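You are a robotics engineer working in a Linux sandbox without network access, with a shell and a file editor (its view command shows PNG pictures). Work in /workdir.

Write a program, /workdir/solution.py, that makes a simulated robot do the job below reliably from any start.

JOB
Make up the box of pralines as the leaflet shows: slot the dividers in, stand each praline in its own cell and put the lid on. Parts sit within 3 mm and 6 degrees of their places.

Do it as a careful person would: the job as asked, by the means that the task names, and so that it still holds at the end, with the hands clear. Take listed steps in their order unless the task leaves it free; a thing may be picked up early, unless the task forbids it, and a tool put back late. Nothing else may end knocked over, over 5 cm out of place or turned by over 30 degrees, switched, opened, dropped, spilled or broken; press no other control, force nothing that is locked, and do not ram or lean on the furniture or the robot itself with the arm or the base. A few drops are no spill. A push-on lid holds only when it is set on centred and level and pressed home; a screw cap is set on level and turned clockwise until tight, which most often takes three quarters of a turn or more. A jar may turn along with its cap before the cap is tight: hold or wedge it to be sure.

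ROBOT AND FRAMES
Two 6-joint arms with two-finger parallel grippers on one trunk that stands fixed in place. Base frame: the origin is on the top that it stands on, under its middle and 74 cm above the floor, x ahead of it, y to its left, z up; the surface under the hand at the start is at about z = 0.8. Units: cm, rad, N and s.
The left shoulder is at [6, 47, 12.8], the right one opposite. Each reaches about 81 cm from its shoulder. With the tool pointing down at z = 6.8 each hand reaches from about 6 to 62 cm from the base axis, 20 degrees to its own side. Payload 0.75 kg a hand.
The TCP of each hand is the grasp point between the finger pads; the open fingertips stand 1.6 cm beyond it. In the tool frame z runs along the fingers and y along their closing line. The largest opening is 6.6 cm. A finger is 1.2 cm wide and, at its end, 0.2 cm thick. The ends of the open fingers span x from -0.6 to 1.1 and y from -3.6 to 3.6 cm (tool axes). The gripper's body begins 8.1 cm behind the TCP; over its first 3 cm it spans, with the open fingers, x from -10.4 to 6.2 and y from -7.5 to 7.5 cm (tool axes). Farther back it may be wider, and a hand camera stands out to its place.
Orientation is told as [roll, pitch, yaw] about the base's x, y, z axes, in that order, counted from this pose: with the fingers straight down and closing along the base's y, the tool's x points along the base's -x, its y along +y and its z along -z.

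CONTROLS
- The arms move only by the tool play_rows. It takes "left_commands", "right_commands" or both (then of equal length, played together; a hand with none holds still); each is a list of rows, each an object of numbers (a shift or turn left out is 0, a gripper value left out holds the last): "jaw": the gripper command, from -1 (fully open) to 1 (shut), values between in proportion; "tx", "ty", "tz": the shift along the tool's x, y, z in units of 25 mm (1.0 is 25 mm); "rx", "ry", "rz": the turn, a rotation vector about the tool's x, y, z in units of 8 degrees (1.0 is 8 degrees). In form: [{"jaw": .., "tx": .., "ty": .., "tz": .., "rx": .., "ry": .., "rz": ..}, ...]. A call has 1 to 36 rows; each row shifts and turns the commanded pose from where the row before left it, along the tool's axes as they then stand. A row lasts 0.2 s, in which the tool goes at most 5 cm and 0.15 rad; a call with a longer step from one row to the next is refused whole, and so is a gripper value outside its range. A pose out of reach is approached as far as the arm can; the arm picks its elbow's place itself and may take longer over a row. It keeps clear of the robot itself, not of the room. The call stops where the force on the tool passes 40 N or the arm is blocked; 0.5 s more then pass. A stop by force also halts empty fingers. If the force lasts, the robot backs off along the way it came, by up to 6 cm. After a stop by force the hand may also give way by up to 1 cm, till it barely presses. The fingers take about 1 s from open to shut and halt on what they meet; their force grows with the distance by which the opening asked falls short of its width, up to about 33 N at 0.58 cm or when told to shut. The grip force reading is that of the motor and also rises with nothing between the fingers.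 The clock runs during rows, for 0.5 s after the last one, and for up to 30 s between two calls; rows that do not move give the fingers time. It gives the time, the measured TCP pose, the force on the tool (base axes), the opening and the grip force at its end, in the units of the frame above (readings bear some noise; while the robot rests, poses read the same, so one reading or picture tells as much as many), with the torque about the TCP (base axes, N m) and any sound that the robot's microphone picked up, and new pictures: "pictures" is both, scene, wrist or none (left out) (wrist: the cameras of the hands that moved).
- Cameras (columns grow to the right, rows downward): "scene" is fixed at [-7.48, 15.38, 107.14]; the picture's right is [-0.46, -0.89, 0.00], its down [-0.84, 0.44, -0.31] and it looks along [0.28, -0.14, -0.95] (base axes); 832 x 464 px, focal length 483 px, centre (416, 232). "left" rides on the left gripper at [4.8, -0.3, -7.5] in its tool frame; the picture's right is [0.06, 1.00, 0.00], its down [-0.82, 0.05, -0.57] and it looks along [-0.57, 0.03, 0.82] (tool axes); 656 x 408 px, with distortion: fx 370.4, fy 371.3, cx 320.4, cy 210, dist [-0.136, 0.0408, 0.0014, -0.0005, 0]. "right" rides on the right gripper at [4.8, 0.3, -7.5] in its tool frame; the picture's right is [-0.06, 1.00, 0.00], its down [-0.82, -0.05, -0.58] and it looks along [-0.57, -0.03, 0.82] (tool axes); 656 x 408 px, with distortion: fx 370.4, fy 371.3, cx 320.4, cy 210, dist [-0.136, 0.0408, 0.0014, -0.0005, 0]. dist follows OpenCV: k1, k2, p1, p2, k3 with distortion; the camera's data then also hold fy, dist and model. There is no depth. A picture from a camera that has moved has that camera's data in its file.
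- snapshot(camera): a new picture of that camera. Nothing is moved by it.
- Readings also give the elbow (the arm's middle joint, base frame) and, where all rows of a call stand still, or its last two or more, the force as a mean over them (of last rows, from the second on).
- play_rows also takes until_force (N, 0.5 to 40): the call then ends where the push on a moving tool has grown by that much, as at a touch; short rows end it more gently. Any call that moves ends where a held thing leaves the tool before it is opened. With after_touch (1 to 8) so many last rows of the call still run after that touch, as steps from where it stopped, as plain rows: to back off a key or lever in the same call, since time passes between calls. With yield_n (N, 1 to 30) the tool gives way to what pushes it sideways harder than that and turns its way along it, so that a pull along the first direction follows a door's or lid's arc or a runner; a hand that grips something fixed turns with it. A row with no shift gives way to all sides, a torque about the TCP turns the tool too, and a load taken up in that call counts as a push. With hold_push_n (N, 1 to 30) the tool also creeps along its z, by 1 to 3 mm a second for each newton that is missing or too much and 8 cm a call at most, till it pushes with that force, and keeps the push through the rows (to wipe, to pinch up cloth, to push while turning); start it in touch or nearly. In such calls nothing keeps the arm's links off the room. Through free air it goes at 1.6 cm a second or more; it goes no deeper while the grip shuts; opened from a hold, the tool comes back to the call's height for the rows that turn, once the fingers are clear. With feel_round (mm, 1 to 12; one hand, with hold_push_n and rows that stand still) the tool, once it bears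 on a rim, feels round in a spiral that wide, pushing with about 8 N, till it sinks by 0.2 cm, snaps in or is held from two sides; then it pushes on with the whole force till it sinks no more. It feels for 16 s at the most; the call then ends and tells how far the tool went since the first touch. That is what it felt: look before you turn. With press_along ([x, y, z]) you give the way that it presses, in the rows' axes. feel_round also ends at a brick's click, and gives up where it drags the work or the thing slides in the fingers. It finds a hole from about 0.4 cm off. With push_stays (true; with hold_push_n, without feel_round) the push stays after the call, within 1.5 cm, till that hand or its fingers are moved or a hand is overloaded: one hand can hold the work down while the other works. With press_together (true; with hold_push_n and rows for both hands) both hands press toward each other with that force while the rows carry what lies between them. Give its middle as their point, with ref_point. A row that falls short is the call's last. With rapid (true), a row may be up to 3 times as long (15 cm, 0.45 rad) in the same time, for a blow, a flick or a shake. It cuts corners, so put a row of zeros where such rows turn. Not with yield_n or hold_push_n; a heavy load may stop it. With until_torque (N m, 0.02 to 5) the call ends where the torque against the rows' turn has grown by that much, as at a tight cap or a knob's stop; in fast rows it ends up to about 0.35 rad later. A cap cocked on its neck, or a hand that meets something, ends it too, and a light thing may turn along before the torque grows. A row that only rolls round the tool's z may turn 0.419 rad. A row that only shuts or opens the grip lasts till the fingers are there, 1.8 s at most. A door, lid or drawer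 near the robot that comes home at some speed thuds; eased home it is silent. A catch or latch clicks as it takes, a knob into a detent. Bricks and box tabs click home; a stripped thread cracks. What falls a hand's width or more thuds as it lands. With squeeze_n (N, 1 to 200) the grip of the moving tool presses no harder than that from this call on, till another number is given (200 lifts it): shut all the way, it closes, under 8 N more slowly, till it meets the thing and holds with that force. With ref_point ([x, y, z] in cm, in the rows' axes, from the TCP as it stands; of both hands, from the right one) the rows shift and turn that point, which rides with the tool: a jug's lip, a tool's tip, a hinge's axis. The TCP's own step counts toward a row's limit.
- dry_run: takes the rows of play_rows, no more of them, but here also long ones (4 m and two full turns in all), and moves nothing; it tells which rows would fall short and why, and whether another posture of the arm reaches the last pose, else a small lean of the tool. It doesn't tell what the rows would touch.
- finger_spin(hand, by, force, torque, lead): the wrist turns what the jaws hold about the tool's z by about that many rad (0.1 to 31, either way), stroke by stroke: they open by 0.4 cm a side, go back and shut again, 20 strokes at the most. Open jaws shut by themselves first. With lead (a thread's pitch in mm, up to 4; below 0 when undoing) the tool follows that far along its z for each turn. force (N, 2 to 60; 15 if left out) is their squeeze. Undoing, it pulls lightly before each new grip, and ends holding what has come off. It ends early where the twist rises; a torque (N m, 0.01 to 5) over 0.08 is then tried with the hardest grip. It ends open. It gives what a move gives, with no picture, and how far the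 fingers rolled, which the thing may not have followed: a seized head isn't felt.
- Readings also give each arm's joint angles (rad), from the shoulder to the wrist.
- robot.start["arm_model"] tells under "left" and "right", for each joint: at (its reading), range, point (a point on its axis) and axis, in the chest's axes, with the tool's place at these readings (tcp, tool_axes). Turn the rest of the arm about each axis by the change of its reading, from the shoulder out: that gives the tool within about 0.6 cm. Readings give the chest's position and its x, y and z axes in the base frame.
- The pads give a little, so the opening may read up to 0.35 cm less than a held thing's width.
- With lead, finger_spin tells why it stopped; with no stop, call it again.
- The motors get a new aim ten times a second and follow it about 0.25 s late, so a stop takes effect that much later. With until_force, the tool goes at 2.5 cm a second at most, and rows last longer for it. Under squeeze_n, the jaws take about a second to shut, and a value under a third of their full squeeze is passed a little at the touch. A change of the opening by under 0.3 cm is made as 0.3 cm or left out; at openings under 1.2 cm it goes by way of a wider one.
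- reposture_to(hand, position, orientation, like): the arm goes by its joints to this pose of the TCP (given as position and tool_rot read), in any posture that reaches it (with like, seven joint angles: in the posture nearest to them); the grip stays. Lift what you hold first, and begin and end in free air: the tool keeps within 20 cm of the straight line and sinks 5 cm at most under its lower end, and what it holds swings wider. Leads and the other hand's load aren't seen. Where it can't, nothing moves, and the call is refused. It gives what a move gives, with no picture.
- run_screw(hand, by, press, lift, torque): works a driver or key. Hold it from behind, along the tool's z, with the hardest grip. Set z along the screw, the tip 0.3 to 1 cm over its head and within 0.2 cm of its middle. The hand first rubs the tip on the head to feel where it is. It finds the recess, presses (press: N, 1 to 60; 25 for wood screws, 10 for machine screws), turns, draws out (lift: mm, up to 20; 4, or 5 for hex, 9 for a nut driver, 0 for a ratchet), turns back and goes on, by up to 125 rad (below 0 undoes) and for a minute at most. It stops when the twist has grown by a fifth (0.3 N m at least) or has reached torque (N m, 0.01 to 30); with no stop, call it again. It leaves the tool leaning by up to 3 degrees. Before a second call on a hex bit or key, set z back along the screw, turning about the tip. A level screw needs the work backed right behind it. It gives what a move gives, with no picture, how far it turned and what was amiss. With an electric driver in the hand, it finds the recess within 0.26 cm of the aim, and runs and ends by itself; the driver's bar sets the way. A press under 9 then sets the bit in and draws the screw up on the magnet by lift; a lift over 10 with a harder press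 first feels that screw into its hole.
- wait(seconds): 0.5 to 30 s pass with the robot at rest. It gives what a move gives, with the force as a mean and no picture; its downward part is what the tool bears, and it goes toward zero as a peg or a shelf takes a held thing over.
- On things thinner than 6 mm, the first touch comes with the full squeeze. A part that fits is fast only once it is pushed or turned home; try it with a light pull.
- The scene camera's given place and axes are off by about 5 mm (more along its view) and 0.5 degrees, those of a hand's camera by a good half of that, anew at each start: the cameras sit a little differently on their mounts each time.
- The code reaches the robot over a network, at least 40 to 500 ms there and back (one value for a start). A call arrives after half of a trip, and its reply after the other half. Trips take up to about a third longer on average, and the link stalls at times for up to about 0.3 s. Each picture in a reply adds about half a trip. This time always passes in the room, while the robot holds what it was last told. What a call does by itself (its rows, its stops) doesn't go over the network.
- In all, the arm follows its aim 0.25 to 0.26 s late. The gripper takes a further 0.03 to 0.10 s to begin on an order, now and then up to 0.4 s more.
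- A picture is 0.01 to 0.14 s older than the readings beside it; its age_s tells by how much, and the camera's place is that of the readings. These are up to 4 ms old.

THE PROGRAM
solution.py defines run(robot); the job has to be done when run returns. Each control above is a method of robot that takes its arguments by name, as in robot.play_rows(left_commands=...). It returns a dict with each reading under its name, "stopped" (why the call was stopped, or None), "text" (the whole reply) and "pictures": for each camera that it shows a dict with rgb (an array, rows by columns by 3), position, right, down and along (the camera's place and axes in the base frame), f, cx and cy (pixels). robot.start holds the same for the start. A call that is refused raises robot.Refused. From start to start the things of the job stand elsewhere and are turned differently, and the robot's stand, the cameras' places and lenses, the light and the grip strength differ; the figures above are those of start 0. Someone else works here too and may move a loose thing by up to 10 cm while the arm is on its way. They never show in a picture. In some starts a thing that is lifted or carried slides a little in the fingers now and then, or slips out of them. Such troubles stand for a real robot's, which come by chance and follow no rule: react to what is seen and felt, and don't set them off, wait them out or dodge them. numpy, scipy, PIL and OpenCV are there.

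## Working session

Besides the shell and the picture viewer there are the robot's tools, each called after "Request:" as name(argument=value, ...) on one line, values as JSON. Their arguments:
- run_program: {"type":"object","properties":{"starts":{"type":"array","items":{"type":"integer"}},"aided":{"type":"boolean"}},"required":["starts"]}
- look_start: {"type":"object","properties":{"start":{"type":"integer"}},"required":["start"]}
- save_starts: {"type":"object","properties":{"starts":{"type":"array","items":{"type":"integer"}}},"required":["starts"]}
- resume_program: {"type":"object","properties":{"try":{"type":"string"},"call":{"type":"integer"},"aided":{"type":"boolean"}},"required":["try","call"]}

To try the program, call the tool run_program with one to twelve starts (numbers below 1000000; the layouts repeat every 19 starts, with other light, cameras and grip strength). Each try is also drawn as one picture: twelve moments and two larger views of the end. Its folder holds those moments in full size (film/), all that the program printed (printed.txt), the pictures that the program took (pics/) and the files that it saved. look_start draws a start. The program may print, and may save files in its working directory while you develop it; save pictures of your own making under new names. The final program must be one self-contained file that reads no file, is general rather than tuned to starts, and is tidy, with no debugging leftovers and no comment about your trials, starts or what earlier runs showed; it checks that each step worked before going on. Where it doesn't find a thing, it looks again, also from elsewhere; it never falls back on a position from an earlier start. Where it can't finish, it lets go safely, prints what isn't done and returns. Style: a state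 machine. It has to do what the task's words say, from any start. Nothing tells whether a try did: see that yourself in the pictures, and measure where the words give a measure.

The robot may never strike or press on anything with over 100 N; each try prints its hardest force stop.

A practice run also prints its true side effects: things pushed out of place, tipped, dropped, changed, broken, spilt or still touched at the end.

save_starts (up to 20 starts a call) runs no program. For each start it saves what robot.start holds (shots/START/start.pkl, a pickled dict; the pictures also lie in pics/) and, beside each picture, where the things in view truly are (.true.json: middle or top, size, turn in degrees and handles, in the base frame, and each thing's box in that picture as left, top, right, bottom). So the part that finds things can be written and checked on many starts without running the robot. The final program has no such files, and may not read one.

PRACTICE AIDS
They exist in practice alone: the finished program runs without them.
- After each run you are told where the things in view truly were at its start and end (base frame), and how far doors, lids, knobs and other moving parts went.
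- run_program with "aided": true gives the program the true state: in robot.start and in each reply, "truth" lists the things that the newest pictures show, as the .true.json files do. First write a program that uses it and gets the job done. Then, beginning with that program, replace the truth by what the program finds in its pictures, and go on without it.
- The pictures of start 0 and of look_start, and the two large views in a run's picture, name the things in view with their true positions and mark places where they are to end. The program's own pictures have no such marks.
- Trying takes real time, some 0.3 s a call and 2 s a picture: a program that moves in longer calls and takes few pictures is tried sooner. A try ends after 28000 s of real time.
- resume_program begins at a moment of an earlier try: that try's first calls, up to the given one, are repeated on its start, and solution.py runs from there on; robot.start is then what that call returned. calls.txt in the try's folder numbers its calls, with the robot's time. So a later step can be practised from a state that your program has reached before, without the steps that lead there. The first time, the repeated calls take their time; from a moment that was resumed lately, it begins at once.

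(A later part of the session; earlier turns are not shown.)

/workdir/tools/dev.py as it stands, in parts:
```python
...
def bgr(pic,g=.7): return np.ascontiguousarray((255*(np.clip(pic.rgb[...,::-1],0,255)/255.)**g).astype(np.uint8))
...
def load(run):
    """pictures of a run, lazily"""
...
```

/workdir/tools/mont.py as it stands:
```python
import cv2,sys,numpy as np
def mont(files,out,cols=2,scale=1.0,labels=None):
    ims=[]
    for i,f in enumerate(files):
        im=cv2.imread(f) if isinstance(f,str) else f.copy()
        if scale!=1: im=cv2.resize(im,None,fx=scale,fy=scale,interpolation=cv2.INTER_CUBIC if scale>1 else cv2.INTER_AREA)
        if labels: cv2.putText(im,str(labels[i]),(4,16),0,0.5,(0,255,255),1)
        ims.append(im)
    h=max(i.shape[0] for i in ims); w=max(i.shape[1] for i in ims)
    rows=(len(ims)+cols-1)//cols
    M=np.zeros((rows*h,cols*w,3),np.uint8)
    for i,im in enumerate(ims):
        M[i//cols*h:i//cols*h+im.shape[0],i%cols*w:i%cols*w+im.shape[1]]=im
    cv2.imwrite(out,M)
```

```bash
cd /workdir && cat src/50_calibration.py src/60_room.py src/70_planning.py; cat tools/dev.py tools/cells.py
```

```text
# ---------------------------------------------------------------- calibration

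class Calibration:
    """Joint errors of the arms and places of the fixed things, from sightings by the hand cameras."""

    def __init__(self, arms):
        self.arms = arms
        self.places = {}
        self.sightings = []

    def pose_of(self, name):
        return on_table(*self.places[name])

    def add(self, name, picture, fit):
        chain, joints, thing = picture.arm.chain, picture.joints + picture.arm.joint_errors, self.pose_of(name)
        slides, turns = chain.jacobian(joints).reshape(2, 3, 6)
        slides = slides + np.cross(turns.T, thing[:3, 3] - chain.pose(joints)[:3, 3]).T
        play = 0.0015 * np.r_[thing[:3, :3].T @ slides, thing[:3, :3].T @ turns]
        spread = np.linalg.inv(fit.information) + play @ play.T + np.diag(np.repeat([0.03, 0.001], 3) ** 2)
        self.sightings.append((name, picture.arm, picture.joints, fit.pose, np.linalg.inv(np.linalg.cholesky(spread))))
        self.solve()

    def solve(self):
        names = list(self.places)
        reaches = [arm.chain.jacobian(arm.chain.home)[:3] for arm in self.arms]

        def unpack(values):
            return dict(zip(self.arms, values[:12].reshape(2, 6))), dict(zip(names, values[12:].reshape(-1, 3)))

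        def misses(values):
            errors, places = unpack(values)
            rows = [values[:12] / 0.045, (values[12:] - start[12:]) / 100]
            rows += [reach @ errors[arm] / 0.7 for arm, reach in zip(self.arms, reaches)]
            for name, arm, joints, seen, weight in self.sightings:
                camera = arm.chain.pose(joints + errors[arm]) @ arm.mount
                rows.append(weight @ to_vector(invert(camera @ seen) @ on_table(*places[name])))
            return np.concatenate(rows)

        start = np.concatenate([arm.joint_errors for arm in self.arms] + [self.places[name] for name in names])
        result = least_squares(misses, start, jac=lambda v: numeric_jacobian(misses, v), x_scale="jac",
                               loss="soft_l1", f_scale=2.5, max_nfev=20, ftol=1e-4)
        errors, self.places = unpack(result.x)
        self.residual = result.fun[18 + 3 * len(names):].reshape(-1, 6)  #D
        for arm in self.arms:
            arm.joint_errors = errors[arm]
# ---------------------------------------------------------------- keeping clear

HAND_BODY = np.array([*product(np.linspace(-10.4, 6.2, 6), np.linspace(-7.5, 7.5, 5), (-8.1, -11.1)),
                      *product((-5, 0, 5), (-5, 0, 5), (-15, -19, -23)),
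                      *product((-2.9, 1.8), (-6.5, 0, 6.5), (-5.5,)), (6.5, 0, -6.0)])
HAND = np.r_[HAND_BODY, [(0, y, z) for y in (-2, 2) for z in (-2.5, 1.5)]]
TIPS = shift(0.22, 0, 1.55)  # the middle of the fingertips in the tool's frame
LEAFLET_LEAN, LEAFLET_WIDTH = np.radians(33), 41
POSTS = np.array([(0, 0, 3.5), (6, 47, 6.5), (6, -47, 6.5)])  # x, y and radius of the trunk and of the arms' feet


def finger_points(opening):
    """Points on the edges of the last 3 cm of both fingers, in the tool's frame."""
    return np.array([(x, side * (opening / 2 + y), 1.55 - back) for back in (0, 0.15, 0.3, 0.5, 0.75, 1, 1.5, 2.2, 3) for side in (1, -1)
                     for x in (-0.38 - 0.3 * back, 0.22, 0.8 + 0.19 * back) for y in (0, 0.2 + 0.44 * back)])


def gap_between_hands(one, other):
    return np.linalg.norm(apply(one, HAND)[:, None] - apply(other, HAND), axis=2).min()


def on_map(chart, places):
    return sample(chart, ((np.asarray(places)[..., :2] - MAP[0, 0, :2]) / MAP_STEP)[..., ::-1])


def distances_to(mask):
    return MAP_STEP * cv2.distanceTransform((~mask).astype(np.uint8), cv2.DIST_L2, 5)


def distinct(things):
    """The things without those that lie where an earlier one does."""
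    kept = []
    for thing in things:
        if all(distance(thing.place, other.place) > 2.2 for other in kept):
            kept.append(thing)
    return kept


class Room:
    """The table as seen in a set of pictures: where it is bare, and where the slab, the leaflet and the wall are."""

    def __init__(self, pictures, box):
        self.box = box
        views = [(picture.arm, *picture.from_above(0.7)) for picture in pictures]
        bare, known = np.zeros((2, *MAP.shape[:2]), bool)
        for arm, rgb, seen in views:
            usual = np.median(np.concatenate([np.log(own[mask] + 4) for owner, own, mask in views if owner is arm]) @ [1, -1, 0])
            logs = cv2.GaussianBlur(np.log(rgb + 4), (0, 0), 0.8)
            bare |= seen & (logs @ [1, -1, 0] < min(usual, -0.06) + 0.05) & (logs @ [0, 1, -1] < 0.5) & (logs @ [0, 1, -1] > 0)
            known |= seen
        bulky = cv2.morphologyEx((known & ~bare).astype(np.uint8), cv2.MORPH_OPEN, np.ones((17, 17), np.uint8)) > 0
        self.gaps = distances_to(bulky) - distances_to(~bulky)
        self.elbow_room = distances_to(bulky | ~known)
        self.far_end = MAP[bare.sum(1) > 60, 0, 0].max()
        self.leaflet = self.find_leaflet()
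        self.debug = bare, known, bulky  #D

    def find_leaflet(self):
        """The pose of the middle of the leaflet's foot: a strip of its width behind the box is covered, the rim of it is not."""
        probes = lattice((2, 1), (LEAFLET_WIDTH / 2 + 2, 1), (0, 1)) + [0.5, 0.5, 0]
        weights = np.where((probes[:, 0] > 0) & (np.abs(probes[:, 1]) < LEAFLET_WIDTH / 2), 1, -1)
        trials = np.array([self.box @ on_table(x + 24, y, yaw) for x, y, yaw in lattice((10, 0.7), (16, 1), (0.28, 0.04))])
        covered = on_map(self.gaps, probes @ trials[:, :3, :3].swapaxes(1, 2) + trials[:, None, :3, 3]) < 0
        return trials[(covered @ weights).argmax()]

    def is_open(self, place):
        """Whether a loose thing may stand at a place, rather than it being part of the leaflet or of the box's holder."""
        x, y, _ = apply(invert(self.leaflet), place)
        across, along, _ = np.abs(apply(invert(self.box), place))
        return (x < -0.5 or abs(y) > LEAFLET_WIDTH / 2 + 1) and (across > 9.2 or along > 11.2) and place[0] < self.far_end

    def in_box(self, place):
        return (np.abs(apply(invert(self.box), place))[:2] < (6.3, 8.3)).all()

    def is_clear(self, tool, margin=1.3):
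        """Whether a hand keeps clear of the table, of bulky things, the wall, the robot's posts and the leaflet."""
        body = apply(tool, HAND_BODY)
        x, y, z = apply(invert(self.leaflet), np.r_[body, apply(tool, [(0, -4, 1.6), (0, 4, 1.6)])]).T
        by_leaflet = (z * np.sin(LEAFLET_LEAN) - x * np.cos(LEAFLET_LEAN) < margin) & (np.abs(y) < LEAFLET_WIDTH / 2 + margin) & (z < 26)
        by_posts = np.linalg.norm(body[:, None, :2] - POSTS[:, :2], axis=2) < POSTS[:, 2] + margin
        too_low = body[:, 2] < margin + RIM * (on_map(self.gaps, body) < 2.5)
        return not (by_leaflet.any() or by_posts.any() or too_low.any() or body[:, 0].max() > self.far_end - margin)

    def make_way(self, tool):
        """A pose on a hand's way, drawn towards the middle of the table until it is clear."""
        for _ in range(15):
            if self.is_clear(tool, 1.0):
                break
            tool = shift(0.6 * np.sign(self.box[0, 3] - tool[0, 3]), 0, 0.2) @ tool
        return tool

    def finger_room(self, tool, opening, others=()):
        """The least gap between the open hand and the table, the slab, the box and other pralines."""
        points = apply(tool, finger_points(opening))
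        x, y, z = apply(invert(self.box), points).T
        to_walls = np.minimum(np.abs(wrap(x - PITCH / 2, PITCH)), np.abs(wrap(y, PITCH))) - 0.11
        gap = np.min([points[:, 2], np.maximum(on_map(self.gaps, points), points[:, 2] - SLAB),
                      np.max([to_walls, z - RIM, np.abs(x) - 6.6, np.abs(y) - 8.6], 0)])
        for part, radius in ((points, 1.6), (apply(tool, HAND_BODY), 3.0)) if others else ():
            gap = min(gap, np.linalg.norm(part[:, None] - [other.place for other in others], axis=2).min() - radius)
        return gap

    def least_rise(self, tool, opening):
        """How much a tool has to be raised for its fingers to fit."""
        return next((rise for rise in np.arange(0, 2, 0.05) if self.finger_room(shift(z=rise) @ tool, opening) > 0.02), 2)

    def free_places(self, things):
        """Places on the bare table, and how far each is from the nearest thing."""
        places = MAP[::6, ::6].reshape(-1, 3)
        room = on_map(self.elbow_room, places)
        for thing in things:
            room = np.minimum(room, np.linalg.norm((places - thing.place)[:, :2], axis=1) - (11.5 if thing.kind is LID else 1.5))
        return places[room > 2.7], room[room > 2.7]

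    def spot(self, pictures):
        """The pralines and the lid as they show in pictures, the surest first."""
        found = []
        for picture in pictures:
            for blob in spot_blobs(picture, PRALINES, 1.9) + spot_blobs(picture, [LID], LID_HEIGHT + 1.15):
                if self.is_open(blob.place):
                    turns = attitudes(blob.kind)[{LID: slice(0, 36), LAYERED: slice(0, 11, 3)}.get(blob.kind, slice(0, 1))]
                    starts = np.concatenate([shift(*place) @ turns for place in blob.guesses()])
                    reach = round(170 / np.linalg.norm(blob.place - picture.pose[:3, 3]))
                    poses, scores = fit_body([picture], blob.kind.body, starts, (0.5, 0.5, 0.1, 0.1, 0.1, 0.1),
                                             [max(2, int(reach * share)) for share in (1, 1, 0.7, 0.45, 0.3)])
                    if scores.max() > 1.5:
                        found.append(Thing(blob.kind, stood_up(poses[scores.argmax()]), blob.merit * scores.max(), blob.ray))
        return distinct(sorted(found, key=lambda thing: -thing.merit))
# ---------------------------------------------------------------- planning

LEANS = np.radians(np.arange(-36, 37, 9))
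GRIP_PLAY = 1.1  # how much wider than a thing the fingers come down on it


@dataclass(eq=False)
class Plan:
    """An arm's way to move a thing: the tool's pose in the thing's frame, and the pose in which the thing is to end."""
    cost: float
    arm: Arm
    grip: np.ndarray
    goal: np.ndarray
    cell: tuple = None


def cheapest(options):
    return min(options, key=lambda option: option[0], default=(np.inf, None, None))


class Planner:
    """Plans the next move of a thing: into a cell if it can, else upright or nearer by way of the table."""

    def __init__(self, room, arms, thing, others):
        self.room, self.arms, self.thing, self.others = room, arms, thing, others
        self.opening = 2 * thing.kind.body.radius + GRIP_PLAY
        self.standing = tilt_of(thing.pose) < UPRIGHT

    def strain(self, arm, tool):
        """How awkward a pose is for an arm; infinite where it cannot work."""
        if not (arm.chain.reaches(shift(z=3) @ tool) and arm.chain.reaches(tool) and self.room.is_clear(tool)):
            return np.inf
        return np.sum((arm.chain.to_polar(tool)[3:] / [0.3, 0.3, 1.6]) ** 2) + 0.7 * max(0, 3.5 - arm.chain.slack(tool))

    def crowding(self, tool):
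        return 30 * max(0, 0.7 - self.room.finger_room(tool, self.opening, self.others)) ** 2

    def tool_on(self, place, yaw, lean):
        """The tool with its fingertips on the thing if its middle is at a place."""
        kind = self.thing.kind
        if self.standing:
            return tool_at(place + (kind.grip_height - kind.body.height / 2) * UP, yaw, lean) @ invert(TIPS)
        return tool_at(place, yaw, lean) @ shift(z=0.4) @ invert(TIPS)

    def grips(self, arm, lean):
        """The best grip at a lean for each way in which the thing then tilts, as cost, tool pose and that tilt."""
        pose, kind, found = self.thing.pose, self.thing.kind, {}
        step = np.pi / 12 if kind.body.round and kind is not LID else np.pi / 2
        for yaw in bearing(pose[:3, 0] if self.standing else pose[:3, 2]) + np.arange(0, 2 * np.pi, step):
            tool = self.tool_on(self.thing.place, yaw, lean)
            cost = self.strain(arm, tool)
            if np.isfinite(cost):
                ahead, aside, upward = pose[:3, 2] @ turn(z=yaw)[:3, :3]
                tilt = 0 if self.standing else np.arctan2(ahead, upward) if abs(aside) < 0.3 else np.nan
                cost += self.crowding(tool) + (0 if self.standing else 3 * abs(aside))
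                found.setdefault(str(np.sign(tilt)), []).append((cost, tool, tilt))
        return [cheapest(options) for options in found.values()]

    def into_box(self, arm, tool, lean, cells):
        """The best way to take the thing from a grip to one of some places in the box, as cost, its pose and the place."""
        kind, grip, options = self.thing.kind, invert(self.thing.pose) @ tool, []
        facing = turn(z=-bearing(tool[:3, 1]) + np.pi / 2) @ self.thing.pose if kind in ROUND else np.eye(4)
        facing[:3, 3] = 0, 0, kind.seat_height
        for cell, eighth in product(cells, (2, 6) if kind is LID else range(0, 8, 1 if kind in ROUND else 2)):
            goal = self.room.box @ on_table(*cell, eighth * np.pi / 4) @ facing
            options.append((self.strain(arm, shift(z=0.5) @ goal @ grip) + 0.3 * (eighth % 2 == 0)
                            + 0.08 * (6 - arm.side * cell[1]), goal, cell))
        return cheapest(options)

    def resting_places(self, arm, cells):
        """The few free places on the table from which the thing is best taken on, each with a cost."""
        def stretch(other, places):
            return np.maximum(np.linalg.norm((places - other.chain.shoulder)[..., :2], axis=-1) - 52, 0) ** 2 / 25

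        places, room = self.room.free_places(self.others)
        costs = 0.03 * np.linalg.norm(places - self.thing.place, axis=1)
        if self.standing:
            seats = apply(self.room.box, [(*cell, 0) for cell in cells])
            costs += 1.5 * np.maximum(4.5 - room, 0) + stretch(arm, places)
            costs += np.min([stretch(other, places) + stretch(other, seats).min() for other in self.arms], 0)
        else:
            costs += 0.7 * np.maximum(11 - room, 0) + (np.linalg.norm((places - arm.chain.shoulder)[:, :2], axis=1) - 37) ** 2 / 30
        return [(costs[k], places[k]) for k in np.argsort(costs)[:40:4]]

    def onto_table(self, arm, lean, places):
        """The best way to end with a lean at one of some places, as cost, place and yaw."""
        options = []
        for (cost, place), yaw in product(places, np.arange(0, 2 * np.pi, np.pi / 6)):
            if cost < cheapest(options)[0]:
                tool = self.tool_on(place + 1.3 * UP, yaw, lean)
                cost += self.strain(arm, tool)
                if tilt_of(self.thing.pose) > 1.8 and np.isfinite(cost):
                    cost += min(15, self.strain(arm, self.tool_on(place + 1.3 * UP, yaw, -lean)))
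                options.append((cost + self.crowding(tool) if np.isfinite(cost) else cost, place, yaw))
        return cheapest(options)

    def plans(self, arm, cells):
        thing, places, ends = self.thing, None, {}
        for lean in LEANS[2:-1] if self.standing else LEANS:
            for cost, tool, tilt in self.grips(arm, lean):
                grip = invert(thing.pose) @ tool
                if self.standing:
                    more, goal, cell = self.into_box(arm, tool, lean, cells)
                    yield Plan(cost + more, arm, grip, goal, cell)
                    if more < 3 or thing.kind is LID:
                        continue
                places = places or self.resting_places(arm, cells)
                for end in [lean] if self.standing or np.isnan(tilt) else LEANS:
                    if end not in ends:
                        ends[end] = self.onto_table(arm, end, places)
                    more, place, yaw = ends[end]
                    if np.isfinite(more):
                        goal = tool_at((0, 0, 0), yaw, end) @ invert(grip)
                        goal[:3, 3] = place + thing.kind.body.rest_height(goal) * UP
                        yield Plan(cost + more + 4 + 30 * tilt_of(goal) * (not self.standing), arm, grip, goal)

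    def centrings(self, arm, cell, across):
        """Grips on the thing where it stands that close along a bearing."""
        for side, lean in product((-1, 1), LEANS[2:-1]):
            tool = self.tool_on(self.thing.place, across + side * np.pi / 2, lean)
            yield Plan(self.strain(arm, tool), arm, invert(self.thing.pose) @ tool, self.thing.pose, cell)


def best_plan(plans):
    return min((plan for plan in plans if np.isfinite(plan.cost)), key=lambda plan: plan.cost, default=None)
import sys,glob,pickle,time,os
sys.path.insert(0,'/workdir/tools')
for _p in sorted(glob.glob('/workdir/src/[0-9]*.py')):
    exec(compile(open(_p).read(),_p,'exec'))
from mont import mont
np.set_printoptions(suppress=True,linewidth=220,precision=2)
class FakeRobot:
    def __init__(s,st): s.start=st
def survey(n):
    st,rk,log=pickle.load(open(f'/workdir/runs/005_start{n}/log.pkl','rb'));rb=FakeRobot(st)
    arms={c:Arm(rb,c) for c in('left','right')};pics=[]
    for l in log:
        a=arms.get(l['cam'])
        if a:a.read(l['read'])
        p=Picture(l['pic'],a);p.tag=l['tag'];p.truth=l['truth'];pics.append(p)
    return st,rk,arms,pics
def bgr(pic,g=.7): return np.ascontiguousarray((255*(np.clip(pic.rgb[...,::-1],0,255)/255.)**g).astype(np.uint8))
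def dots(im,uv,col=(0,255,0),s=1,r=1):
    for u in uv: cv2.circle(im,tuple(np.round(((u+.5)*s-.5)*8).astype(int)),int(r*8),col,-1,cv2.LINE_AA,3)
    return im
def overlay(pic,shape,pose,s=1):
    im=cv2.resize(bgr(pic),None,fx=s,fy=s,interpolation=cv2.INTER_CUBIC)
    P,D=shape.visible_edges(pic,pose,.2)
    return dots(im,pic.project(apply(pose,P)),s=s,r=.8)[::-1,::-1].copy()
def load(run):
    """pictures of a run, lazily"""
    d=glob.glob(f'/workdir/runs/{run}')[0];st,log=pickle.load(open(d+'/log.pkl','rb'));rb=FakeRobot(st)
    files=sorted(glob.glob(d+'/pics/*.png'),key=lambda f:int(os.path.basename(f).split('_')[0]));files=[f for f in files if not os.path.basename(f).startswith('000')]
    import copy
    arms={c:Arm(rb,c) for c in('left','right')}
    def get(i,final=False):
        l=log[i];rgb=cv2.imread(files[i])[...,::-1].copy();assert int(rgb.sum())==l['sum'],(files[i],len(files),len(log))
        a=None
        if l['cam']!='scene':
            a=copy.copy(arms[l['cam']]);m=[x for x in log if x['cam']==l['cam']][-1] if final else l
            a.joints=l['joints'];a.opening=l['opening'];a.joint_errors=m['errors'];a.mount=m['mount']
        p=Picture(dict(l['data'],rgb=rgb),a);p.tag=l['tag'];p.truth=l['truth'];p.extra=l['extra'];return p
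    return st,log,get
def show(run,idx,cols=3,scale=.8,out='/workdir/v/a.png',box=None,g=.8):
    st,log,get=load(run);ims=[]
    for i in idx:
        p=get(i);im=bgr(p,g);im=im[::-1,::-1] if p.arm else im
        if box: im=im[box[1]:box[3],box[0]:box[2]]
        ims.append(np.ascontiguousarray(im))
    mont(ims,out,cols=cols,scale=scale,labels=[f"{i} {log[i]['tag']}" for i in idx])
exec(open('/workdir/tools/pral.py').read())
def true_box(log,i):
    for l in log[i::-1]:
        L=[t['centre'] for t in l['truth'] or [] if t['name']=='long divider' and t['centre'][2]<2.4]
        if len(L)==2: return np.mean(L,0)
def cells(run):
    st,log,get=load(run)
    for i,l in enumerate(log):
        if 'cell' in l['extra']:
            e=l['extra'];b=true_box(log,min(i+1,len(log)-1));c=b[:2]+e['cell']
            T=[t for m in log[i:i+3] for t in m['truth'] or [] if t['name']==e['kind'] and distance(t['centre'],c)<1.5]
            yield i,e,get,(np.array(T[0]['centre'][:2])-c)*10 if T else None,T[0] if T else None
if __name__=='__main__':
    ims=[];labs=[]
    for run in sys.argv[1:]:
        est=[l for l in open(glob.glob(f'/workdir/runs/{run}')[0]+'/printed.txt') if 'CELL' in l]
        for (i,e,get,d,t),line in zip(cells(run),est):
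            print(run[-2:],i,e['kind'][:4],e['cell'],'true',d,t and (t['tilt'],t['yaw'] if 'lay' in e['kind'] else ''),'| est',line.split(')')[1].strip()[3:40])
            k=KN[e['kind'].split()[0]];ims.append(draw(get(i),k.body,e['pose'],75,1));labs.append(f"{run[-2:]}:{i}")
    mont(ims,'/workdir/v/a.png',cols=9,scale=1.15,labels=labs)
```

```bash
cd /workdir && for s in 44 45 49 43 40; do echo == $s; grep -n "STATE put_lid" -B6 -A12 runs/019_start$s/printed.txt | cut -c1-220; done
```

```text
== 44
369-  inspect 158 [('li', 14.1, array([37.01, 32.33,  4.47]), 0)] expected [37.16 32.28  4.2 ]
370-  plan left 0.81 (0, 0) [20.64 -0.24  5.33] [0.] [array([-0.  , -0.  ,  0.98]), array([  0.02,   0.03, -16.81])]
371-STATE take 552 1349.8
372-  before 161 9.08 [-0.18  0.75  0.05 -0.01 -0.01  0.14]
373-  approach 2 [ 0.22  0.11 -0.03  0.07  0.21  0.09]
374-  grip 3.12 8.7
375:STATE put_lid 559 1367.8
376-  held 162 -0.69 3.12 [-0.07  1.32 -0.32 -0.98  0.39  0.48]
377-  locate box 162 0.75 81 [0.86 1.42 0.97]
378-  approach 3 [ 0.19 -0.18  0.27  0.27  0.05 -0.16]
379-  lid 1.5 [ 0.75 -0.81 19.11 -0.55 -0.18  0.13] [-0.8, 2.4, 8.8] 
380-  lid 1.0 [ 0.68 -1.2  18.28 -0.77 -0.31  0.09] [-1.1, 1.3, 11.7] 
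381-  lid 0.5 [ 0.82 -1.69 15.55 -1.17 -0.45  0.02] [1.3, -3.0, 13.9] 
382-  lid 0 [ 1.26 -2.19 13.33 -1.46 -0.52 -0.12] [1.9, -4.0, 21.4] 
383-  lid -0.4 [ 1.38 -2.39 13.42 -1.76 -0.53 -0.22] [-1.1, 5.8, 20.6] 
384-STATE finish 579 1412.2
385-calls 581 clock 1420.3
386-                                                                                                                                                                                                                        
== 45
429-  inspect 168 [('li', 12.8, array([45.66, 40.71,  4.22]), 0)] expected [45.66 40.7   4.15]
430-  plan left 1.16 (0, 0) [30.95 10.61  5.33] [0.] [array([-0.  ,  0.  ,  2.14]), array([-0.  ,  0.03, 56.16])]
431-STATE take 668 1447.8
432-  before 171 13.74 [-0.01  0.18 -0.29 -0.   -0.02 -0.04]
433-  approach 2 [-0.52 -0.54 -0.11  0.22 -0.14 -0.06]
434-  grip 3.12 7.8
435:STATE put_lid 675 1464.2
436-  held 172 10.28 3.12 [-0.84  0.04 -0.7  -0.2  -2.15  0.13]
437-  locate box 172 0.7 98 [-1.58 -0.31  0.84]
438-  approach 2 [-0.79 -0.28 -0.65 -0.09 -0.06 -0.08]
439-  lid 1.5 [-0.37 -1.14 14.65  0.07 -0.04 -0.1 ] [1.2, -1.9, 3.8] 
440-  lid 1.0 [-0.18 -1.32  8.71 -0.05  0.1  -0.19] [0.6, -0.8, 3.1] 
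441-  lid 0.5 [-0.46 -0.35  4.31 -0.18 -0.13  0.05] [1.1, -1.0, 2.0] 
442-  lid 0 [ 0.4  -1.25  1.11 -0.76 -0.17  0.03] [-2.0, 1.5, 5.3] 
443-  lid -0.4 [ 0.43 -1.26  1.03 -0.64 -0.29 -0.04] [-3.1, 4.0, 8.4] 
444-STATE finish 694 1500.8
445-calls 696 clock 1507.0
446-                                                                                                                                                                                                                        
== 49
442-  inspect 178 [('li', 12.8, array([52.3 , 42.33,  4.34]), 0)] expected [52.52 42.29  4.17]
443-  plan left 1.27 (0, 0) [30.86 10.34  5.33] [0.] [array([  0.  ,   0.  , -29.85]), array([ 0.05,  0.12, 56.94])]
444-STATE take 645 1337.3
445-  before 181 14.13 [-0.28  0.34 -0.26 -0.04 -0.   -0.04]
446-  approach 1 [-0.33  0.35 -0.82  0.17  0.39 -0.22]
447-  grip 3.12 8.8
448:STATE put_lid 651 1351.4
449-  held 182 10.7 3.12 [-0.26  0.03 -0.78  0.13 -1.86 -0.06]
450-  locate box 182 0.61 89 [ 0.49 -0.27  1.36]
451-  approach 2 [-0.5  -0.61 -0.74  0.18  0.11 -0.11]
452-  lid 1.5 [-0.21 -0.69 15.84 -0.19 -0.1  -0.03] [1.5, -2.4, 3.6] 
453-  lid 1.0 [-0.25 -0.39 10.64 -0.19 -0.1  -0.04] [1.1, -2.1, 4.7] 
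454-  lid 0.5 [-0.48 -0.09  4.76 -0.09 -0.03 -0.  ] [0.5, -1.9, 3.7] 
455-  lid 0 [-0.39 -0.59  1.24 -0.14 -0.14 -0.07] [0.7, -0.1, 6.2] 
456-  lid -0.4 [-0.01 -0.89  1.   -0.37 -0.2  -0.07] [1.0, -1.2, 12.5] 
457-STATE finish 670 1387.0
458-calls 672 clock 1393.0
459-                                                                                                                                                                                                                        
== 43
357-  inspect 143 [('li', 13.5, array([44.35, 24.73,  4.39]), 0)] expected [44.43 24.63  4.2 ]
358-  plan left 2.75 (0, 0) [30.82 -5.06  5.33] [0.] [array([ 6.25, -6.48, 43.98]), array([ 8.14, -3.81, 65.09])]
359-STATE take 509 1250.2
360-  before 146 13.27 [ 0.16  0.43 -0.3  -0.   -0.03  0.13]
361-  approach 1 [-0.45  0.11 -0.12  0.2  -0.11  0.23]
362-  grip 3.12 7.4
363:STATE put_lid 515 1264.9
364-  held 147 10.72 3.12 [-0.22 -0.   -0.79 -0.18 -2.02  0.14]
365-  locate box 147 0.71 60 [-0.27 -0.02  1.21]
366-  approach 1 [-0.2   0.4  -0.63 -0.24  0.09  0.25]
367-  lid 1.5 [ 0.11  0.13 12.94  0.36 -0.09 -0.16] [12.1, -28.9, 1.9] 
368-  lid 1.0 [ 0.02  0.03  9.43  0.14 -0.05  0.16] [7.4, -19.2, 0.1] 
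369-  lid 0.5 [-0.17  0.05  3.62 -0.03  0.    0.14] [10.3, -24.0, -0.6] 
370-  lid 0 [ 0.24  0.05  1.2  -0.26 -0.12  0.  ] [10.9, -24.9, 2.6] 
371-  lid -0.4 [ 0.85 -0.54 -2.64 -0.66 -0.06 -0.05] [5.8, -13.2, 9.0] 
372-STATE finish 533 1305.0
373-calls 535 clock 1312.7
374-                                                                                                                                                                                                                        
== 40
352-  inspect 143 [('li', 10.4, array([44.62, 46.25,  4.68]), 0)] expected [44.52 46.14  4.18]
353-  plan left 1.17 (0, 0) [30.73 10.13  5.33] [0.] [array([  0.  ,   0.  , -12.43]), array([-0.03,  0.01, 56.25])]
354-STATE take 518 1313.3
355-  before 146 11.29 [ 0.33  0.52 -0.06  0.06 -0.05  0.03]
356-  approach 2 [-0.54 -0.99 -0.43  0.21  0.07  0.1 ]
357-  grip 3.13 7.7
358:STATE put_lid 525 1333.2
359-  held 147 9.05 3.13 [-0.8  -0.04  0.28 -0.4  -2.85 -0.44]
360-  locate box 147 0.66 97 [-1.32 -0.64 -0.81]
361-  approach 3 [-0.71  0.36  0.16 -0.02  0.14 -0.2 ]
362-  lid 1.5 [-0.29 -0.18 14.5   0.07  0.05 -0.12] [1.0, -2.0, 4.4] 
363-  lid 1.0 [-0.41 -0.26  9.92  0.09  0.03 -0.05] [0.8, -0.8, 3.9] 
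364-  lid 0.5 [-0.22 -0.22  4.21  0.16 -0.05 -0.09] [0.8, -1.7, 3.6] 
365-  lid 0 [ 0.27 -0.8   1.95 -0.05 -0.11  0.06] [1.0, -1.7, 8.3] 
366-  lid -0.4 [ 0.52 -0.97  0.34 -0.25 -0.25 -0.3 ] [1.8, -2.9, 12.1] 
367-STATE finish 545 1380.8
368-calls 547 clock 1388.2
369-                                                                                                                                                                                                                        
```

```bash
cd /workdir && for s in 23 60; do echo == $s; grep -n "STATE put_lid" -B8 -A22 runs/019_start$s/printed.txt | cut -c1-220; done; ls runs/019_start23 runs/019_start23/film
```

```text
== 23
326-STATE choose 480 963.1
327-STATE inspect 480 963.1
328-  inspect 131 [('li', 12.8, array([45.09, 40.7 ,  4.15]), 0)] expected [45.21 40.71  4.15]
329-  plan left 0.93 (0, 0) [25.67  4.86  5.33] [0.] [array([-0.  , -0.  , 24.81]), array([ -0.06,  -0.14, -25.42])]
330-STATE take 488 982.3
331-  before 134 8.36 [-0.08  0.26 -0.13 -0.    0.01 -0.07]
332-  approach 3 [-0.37  0.31  1.43  0.1  -0.12  0.22]
333-  grip 3.13 8.8
334:STATE put_lid 496 999.5
335-SETBACK the left arm was stopped: stopped in row 36 (left hand): the held thing left the tool; the commanded pose is now the measured one
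336:STATE put_lid 497 1007.8
337-SETBACK the lid slipped out of the fingers
338-STATE inspect 498 1009.6
339-  inspect 135 [('li', 5.2, array([25.13,  3.36,  3.69]), 37)] expected [25.69  4.56  4.15]
340-  plan left 18.69 None [36.5  63.    1.15] [0.99] [array([ -0.  ,  -0.  , -24.61]), array([ 19.48, -30.27,  32.77])]
341-STATE take 505 1024.2
342-  before 138 4.9 [-0.5  -0.05  0.23 -0.01  0.   -0.12]
343-  approach 2 [-0.86  0.75  0.29  0.19  0.14 -0.09]
344-  grip 0.0 25.7
345-SETBACK the fingers missed the lid
346-STATE inspect 512 1042.2
347-  inspect 139 [('li', 3.3, array([24.77,  3.72,  4.58]), 15)] expected [25.13  3.36  3.69]
348-SETBACK the lid is not where it was
349-STATE choose 522 1069.9
350-STATE inspect 522 1069.9
351-  inspect 143 [('li', -2.8, array([20.37, 16.06,  3.85]), 8)] expected [20.82 17.1   4.14]
352-SETBACK the lid is not where it was
353-STATE choose 532 1096.7
354-STATE inspect 532 1096.7
355-  inspect 147 [('li', -6.4, array([ 25.51, -15.64,   4.28]), 0)] expected [ 26.05 -16.62   4.21]
356-SETBACK the lid is not where it was
357-STATE choose 542 1122.6
358-STATE inspect 542 1122.6
== 60
331-STATE choose 486 968.8
332-STATE inspect 486 968.8
333-  inspect 134 [('li', 13.1, array([49.9 , 46.59,  4.36]), 0)] expected [49.89 46.47  4.15]
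334-  plan left 1.26 (0, 0) [31.4  10.47  5.33] [0.] [array([ 0.  ,  0.  , 30.31]), array([ 0.02,  0.05, 55.7 ])]
335-STATE take 494 988.1
336-  before 137 14.25 [ 0.13  0.71 -0.19 -0.01 -0.03  0.12]
337-  approach 1 [-0.13 -0.21 -0.63  0.03 -0.24 -0.13]
338-  grip 3.12 7.3
339:STATE put_lid 500 1000.2
340-SETBACK the left arm was stopped: stopped in row 18 (left hand): the held thing left the tool; the commanded pose is now the measured one
341:STATE put_lid 501 1004.9
342-SETBACK the lid slipped out of the fingers
343-STATE inspect 501 1004.9
344-  inspect 138 [('li', 5.4, array([32.96, 10.73,  3.93]), 10)] expected [32.1  10.8   4.36]
345-  plan left 7.06 None [11.   13.5   1.15] [1.] [array([ 7.56, -4.88, 57.14]), array([-0.  ,  0.  , 21.36])]
346-STATE take 508 1020.1
347-  before 141 5.07 [-1.18 -0.7  -0.28  0.03 -0.01  0.1 ]
348-  approach 1 [-0.88  0.   -1.34 -0.15  0.06 -0.06]
349-  grip 0.0 22.7
350-SETBACK the fingers missed the lid
351-STATE inspect 514 1033.0
352-  inspect 142 [('li', 5.0, array([32.71, 10.39,  3.96]), 23)] expected [32.96 10.73  3.93]
353-  plan left 8.97 None [11.   13.5   1.22] [4.62] [array([ 7.43, -5.09, 55.59]), array([-3.26,  8.39, 21.25])]
354-STATE take 521 1048.7
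355-  before 145 4.6 [-1.98 -0.09 -0.3   0.01 -0.01  0.09]
356-  approach 1 [ 0.19  0.51  0.35  0.05 -0.04  0.14]
357-  grip 0.0 25.7
358-SETBACK the fingers missed the lid
359-STATE inspect 527 1061.3
360-  inspect 146 [('li', 6.4, array([33.09, 10.32,  3.53]), 14)] expected [32.71 10.39  3.96]
361-  plan left 17.16 None [11.   13.5   1.21] [3.89] [array([ 7.38, -5.15, 55.09]), array([-3.26,  8.39, 21.25])]
362-STATE take 534 1076.8
363-  before 149 6.22 [-1.73  2.54 -0.09  0.    0.01  0.  ]
runs/019_start23:
calls.txt
film
film.png
lags.pkl
log.pkl
pics
printed.txt
solution.py

runs/019_start23/film:
00_0s.png
01_36s.png
02_78s.png
03_136s.png
04_191s.png
05_265s.png
06_371s.png
07_517s.png
08_680s.png
09_844s.png
10_989s.png
11_1147s.png
```

```bash
cd /workdir && python - <<'E'
import sys;sys.path.insert(0,'tools')
from dev import *
ims=[];labs=[]
for run,idx in (('019_start23',[134,135,136]),('019_start60',[137,138,139]),('019_start44',[162,164,165])):
    st,log,get=load(run)
    for i in idx:
        p=get(i);ims.append(np.ascontiguousarray(bgr(p,.8)[::-1,::-1]));labs.append(f'{run[-2:]} {i} {p.tag}')
mont(ims,'v/a.png',cols=3,scale=.8,labels=labs)
E
```

```text
(no output)
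```

View /workdir/v/a.png

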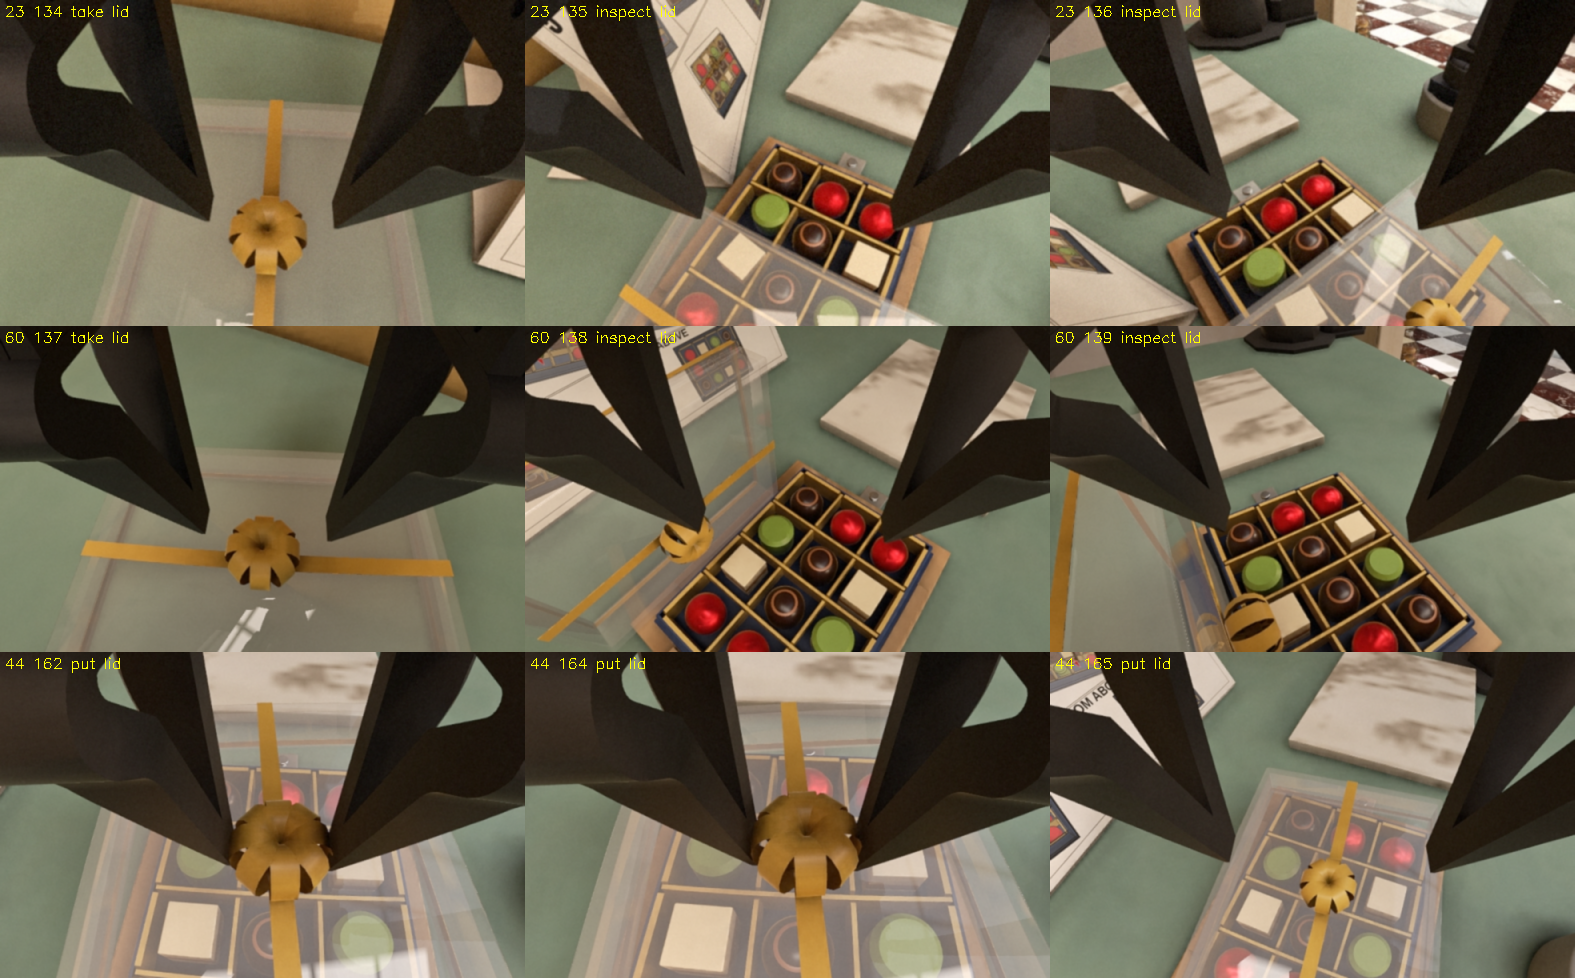

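```bash
cd /workdir && sed -n '494,500p' runs/019_start23/calls.txt | cut -c1-400; echo; sed -n '498,503p' runs/019_start60/calls.txt | cut -c1-400; echo; grep -n "left the tool" -B8 -A12 runs/019_start44/printed.txt | cut -c1-200;  grep -n "left the tool" -B8 -A40 runs/019_start94/printed.txt | cut -c1-200
```

```text
494 995.9 s play_rows
495 997.7 s play_rows
496 999.5 s play_rows
497 1007.8 s play_rows
498 1009.6 s play_rows
499 1011.2 s play_rows
500 1013.6 s play_rows

498 996.9 s play_rows
499 998.4 s play_rows
500 1000.2 s play_rows
501 1004.9 s play_rows
502 1006.5 s play_rows
503 1009.7 s play_rows

282-STATE inspect 420 999.1
283-  inspect 126 [('pi', 6.8, array([ 32.82, -26.  ,   1.38]), 90)] expected [ 33.09 -25.9    1.13]
284-  plan right 30.79 None [ 41.   -45.     1.57] [30.93] [array([ 21.12,  16.82, 128.54]), array([ 2.  , 35.94, -3.18])]
285-STATE take 427 1017.4
286-  before 129 7.84 [ 0.3   0.16 -0.15  0.    0.04 -0.02]
287-  approach 1 [ 0.21  0.47  0.5   0.09 -0.18 -0.28]
288-  grip 3.02 2.7
289-STATE put 433 1035.5
290:SETBACK the right arm was stopped: stopped in row 8 (right hand): the held thing left the tool; the commanded pose is now the measured one
291-STATE put 435 1046.9
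292-SETBACK the pistachio praline slipped out of the fingers
293-STATE inspect 435 1046.9
294-  inspect 130 [('pi', 6.9, array([ 46.37, -45.42,   1.05]), 180), ('pi', -0.7, array([ 41.72, -42.98,   1.39]), 103)] expected [ 41.28 -42.64   1.38]
295-  plan right 77.83 None [ 42.5  -43.5    1.61] [116.76] [array([-21.81, -28.64, -37.3 ]), array([-11.02,  24.65,  24.08])]
296-STATE take 442 1064.7
297-  before 133 6.12 [-0.13  0.72 -0.3   0.    0.02 -0.  ]
298-  approach 2 [ 0.43  0.61 -0.28  0.01  0.16  0.15]
299-  grip 2.74 2.4
300-STATE put 450 1091.4
301-  held 134 4.83 2.74 [-0.28 -0.14 -0.78  0.01 -0.02 -0.  ]
302-  approach 1 [-0.43  0.98  0.34  0.08 -0.28 -0.22]
197-STATE inspect 299 690.5
198-  inspect 85 [('da', 8.2, array([ 19.29, -22.28,   1.4 ]), 0)] expected [ 19.75 -22.72   1.14]
199-  plan right 5.16 None [12.5   1.5   1.14] [0.03] [array([  0.  ,  -0.  , -58.35]), array([0.  , 0.  , 7.61])]
200-STATE take 306 710.0
201-  before 88 8.63 [ 0.24 -0.04 -0.16 -0.01  0.03 -0.  ]
202-  approach 1 [-0.55 -0.47 -0.8  -0.12 -0.27  0.25]
203-  grip 2.7 2.7
204-STATE put 312 728.6
205:SETBACK the right arm was stopped: stopped in row 21 (right hand): the held thing left the tool; the commanded pose is now the measured one
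206-STATE put 313 734.3
207-SETBACK the dark praline slipped out of the fingers
208-STATE inspect 313 734.3
209-  inspect 89 [('ch', 3.0, array([16.92, -4.31,  1.1 ]), 177), ('da', 0.5, array([16.38, -4.05,  1.34]), 155)] expected [15.01 -2.82  1.4 ]
210-SETBACK the dark praline is not where it was
211-STATE choose 323 767.3
212-STATE inspect 323 767.3
213-  inspect 93 [('da', -3.3, array([  7.9 , -11.41,   1.19]), 145)] expected [  7.57 -11.91   1.14]
214-SETBACK the dark praline is not where it was
215-STATE choose 332 790.9
216-STATE inspect 332 790.9
217-SETBACK a dark praline is out of reach
218-STATE choose 332 790.9
219-STATE inspect 332 790.9
220-  inspect 97 [('da', -0.5, array([-14.5 ,   2.78,   2.64]), 0)] expected [-12.16   3.02   1.16]
221-SETBACK the dark praline is not where it was
222-STATE choose 342 810.3
223-STATE inspect 342 810.3
224-SETBACK a dark praline is out of reach
225-STATE choose 342 810.3
226-STATE inspect 342 810.3
227-  inspect 101 [('da', 2.7, array([31.01, -1.73, -0.31]), 78)] expected [31.08 -1.77  1.11]
228-  plan left 93.36 None [11.   10.5   1.78] [42.04] [array([ -0. ,  -0. , -27.7]), array([ 28.68, -21.76,  52.8 ])]
229-STATE take 349 829.1
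230-  before 104 1.44 [ 0.23 -2.25 -0.11 -0.02  0.   -0.  ]
231-SETBACK the dark praline has moved
232-calls 352 clock 837.7
233-                                                                                                                                                                                                    
```

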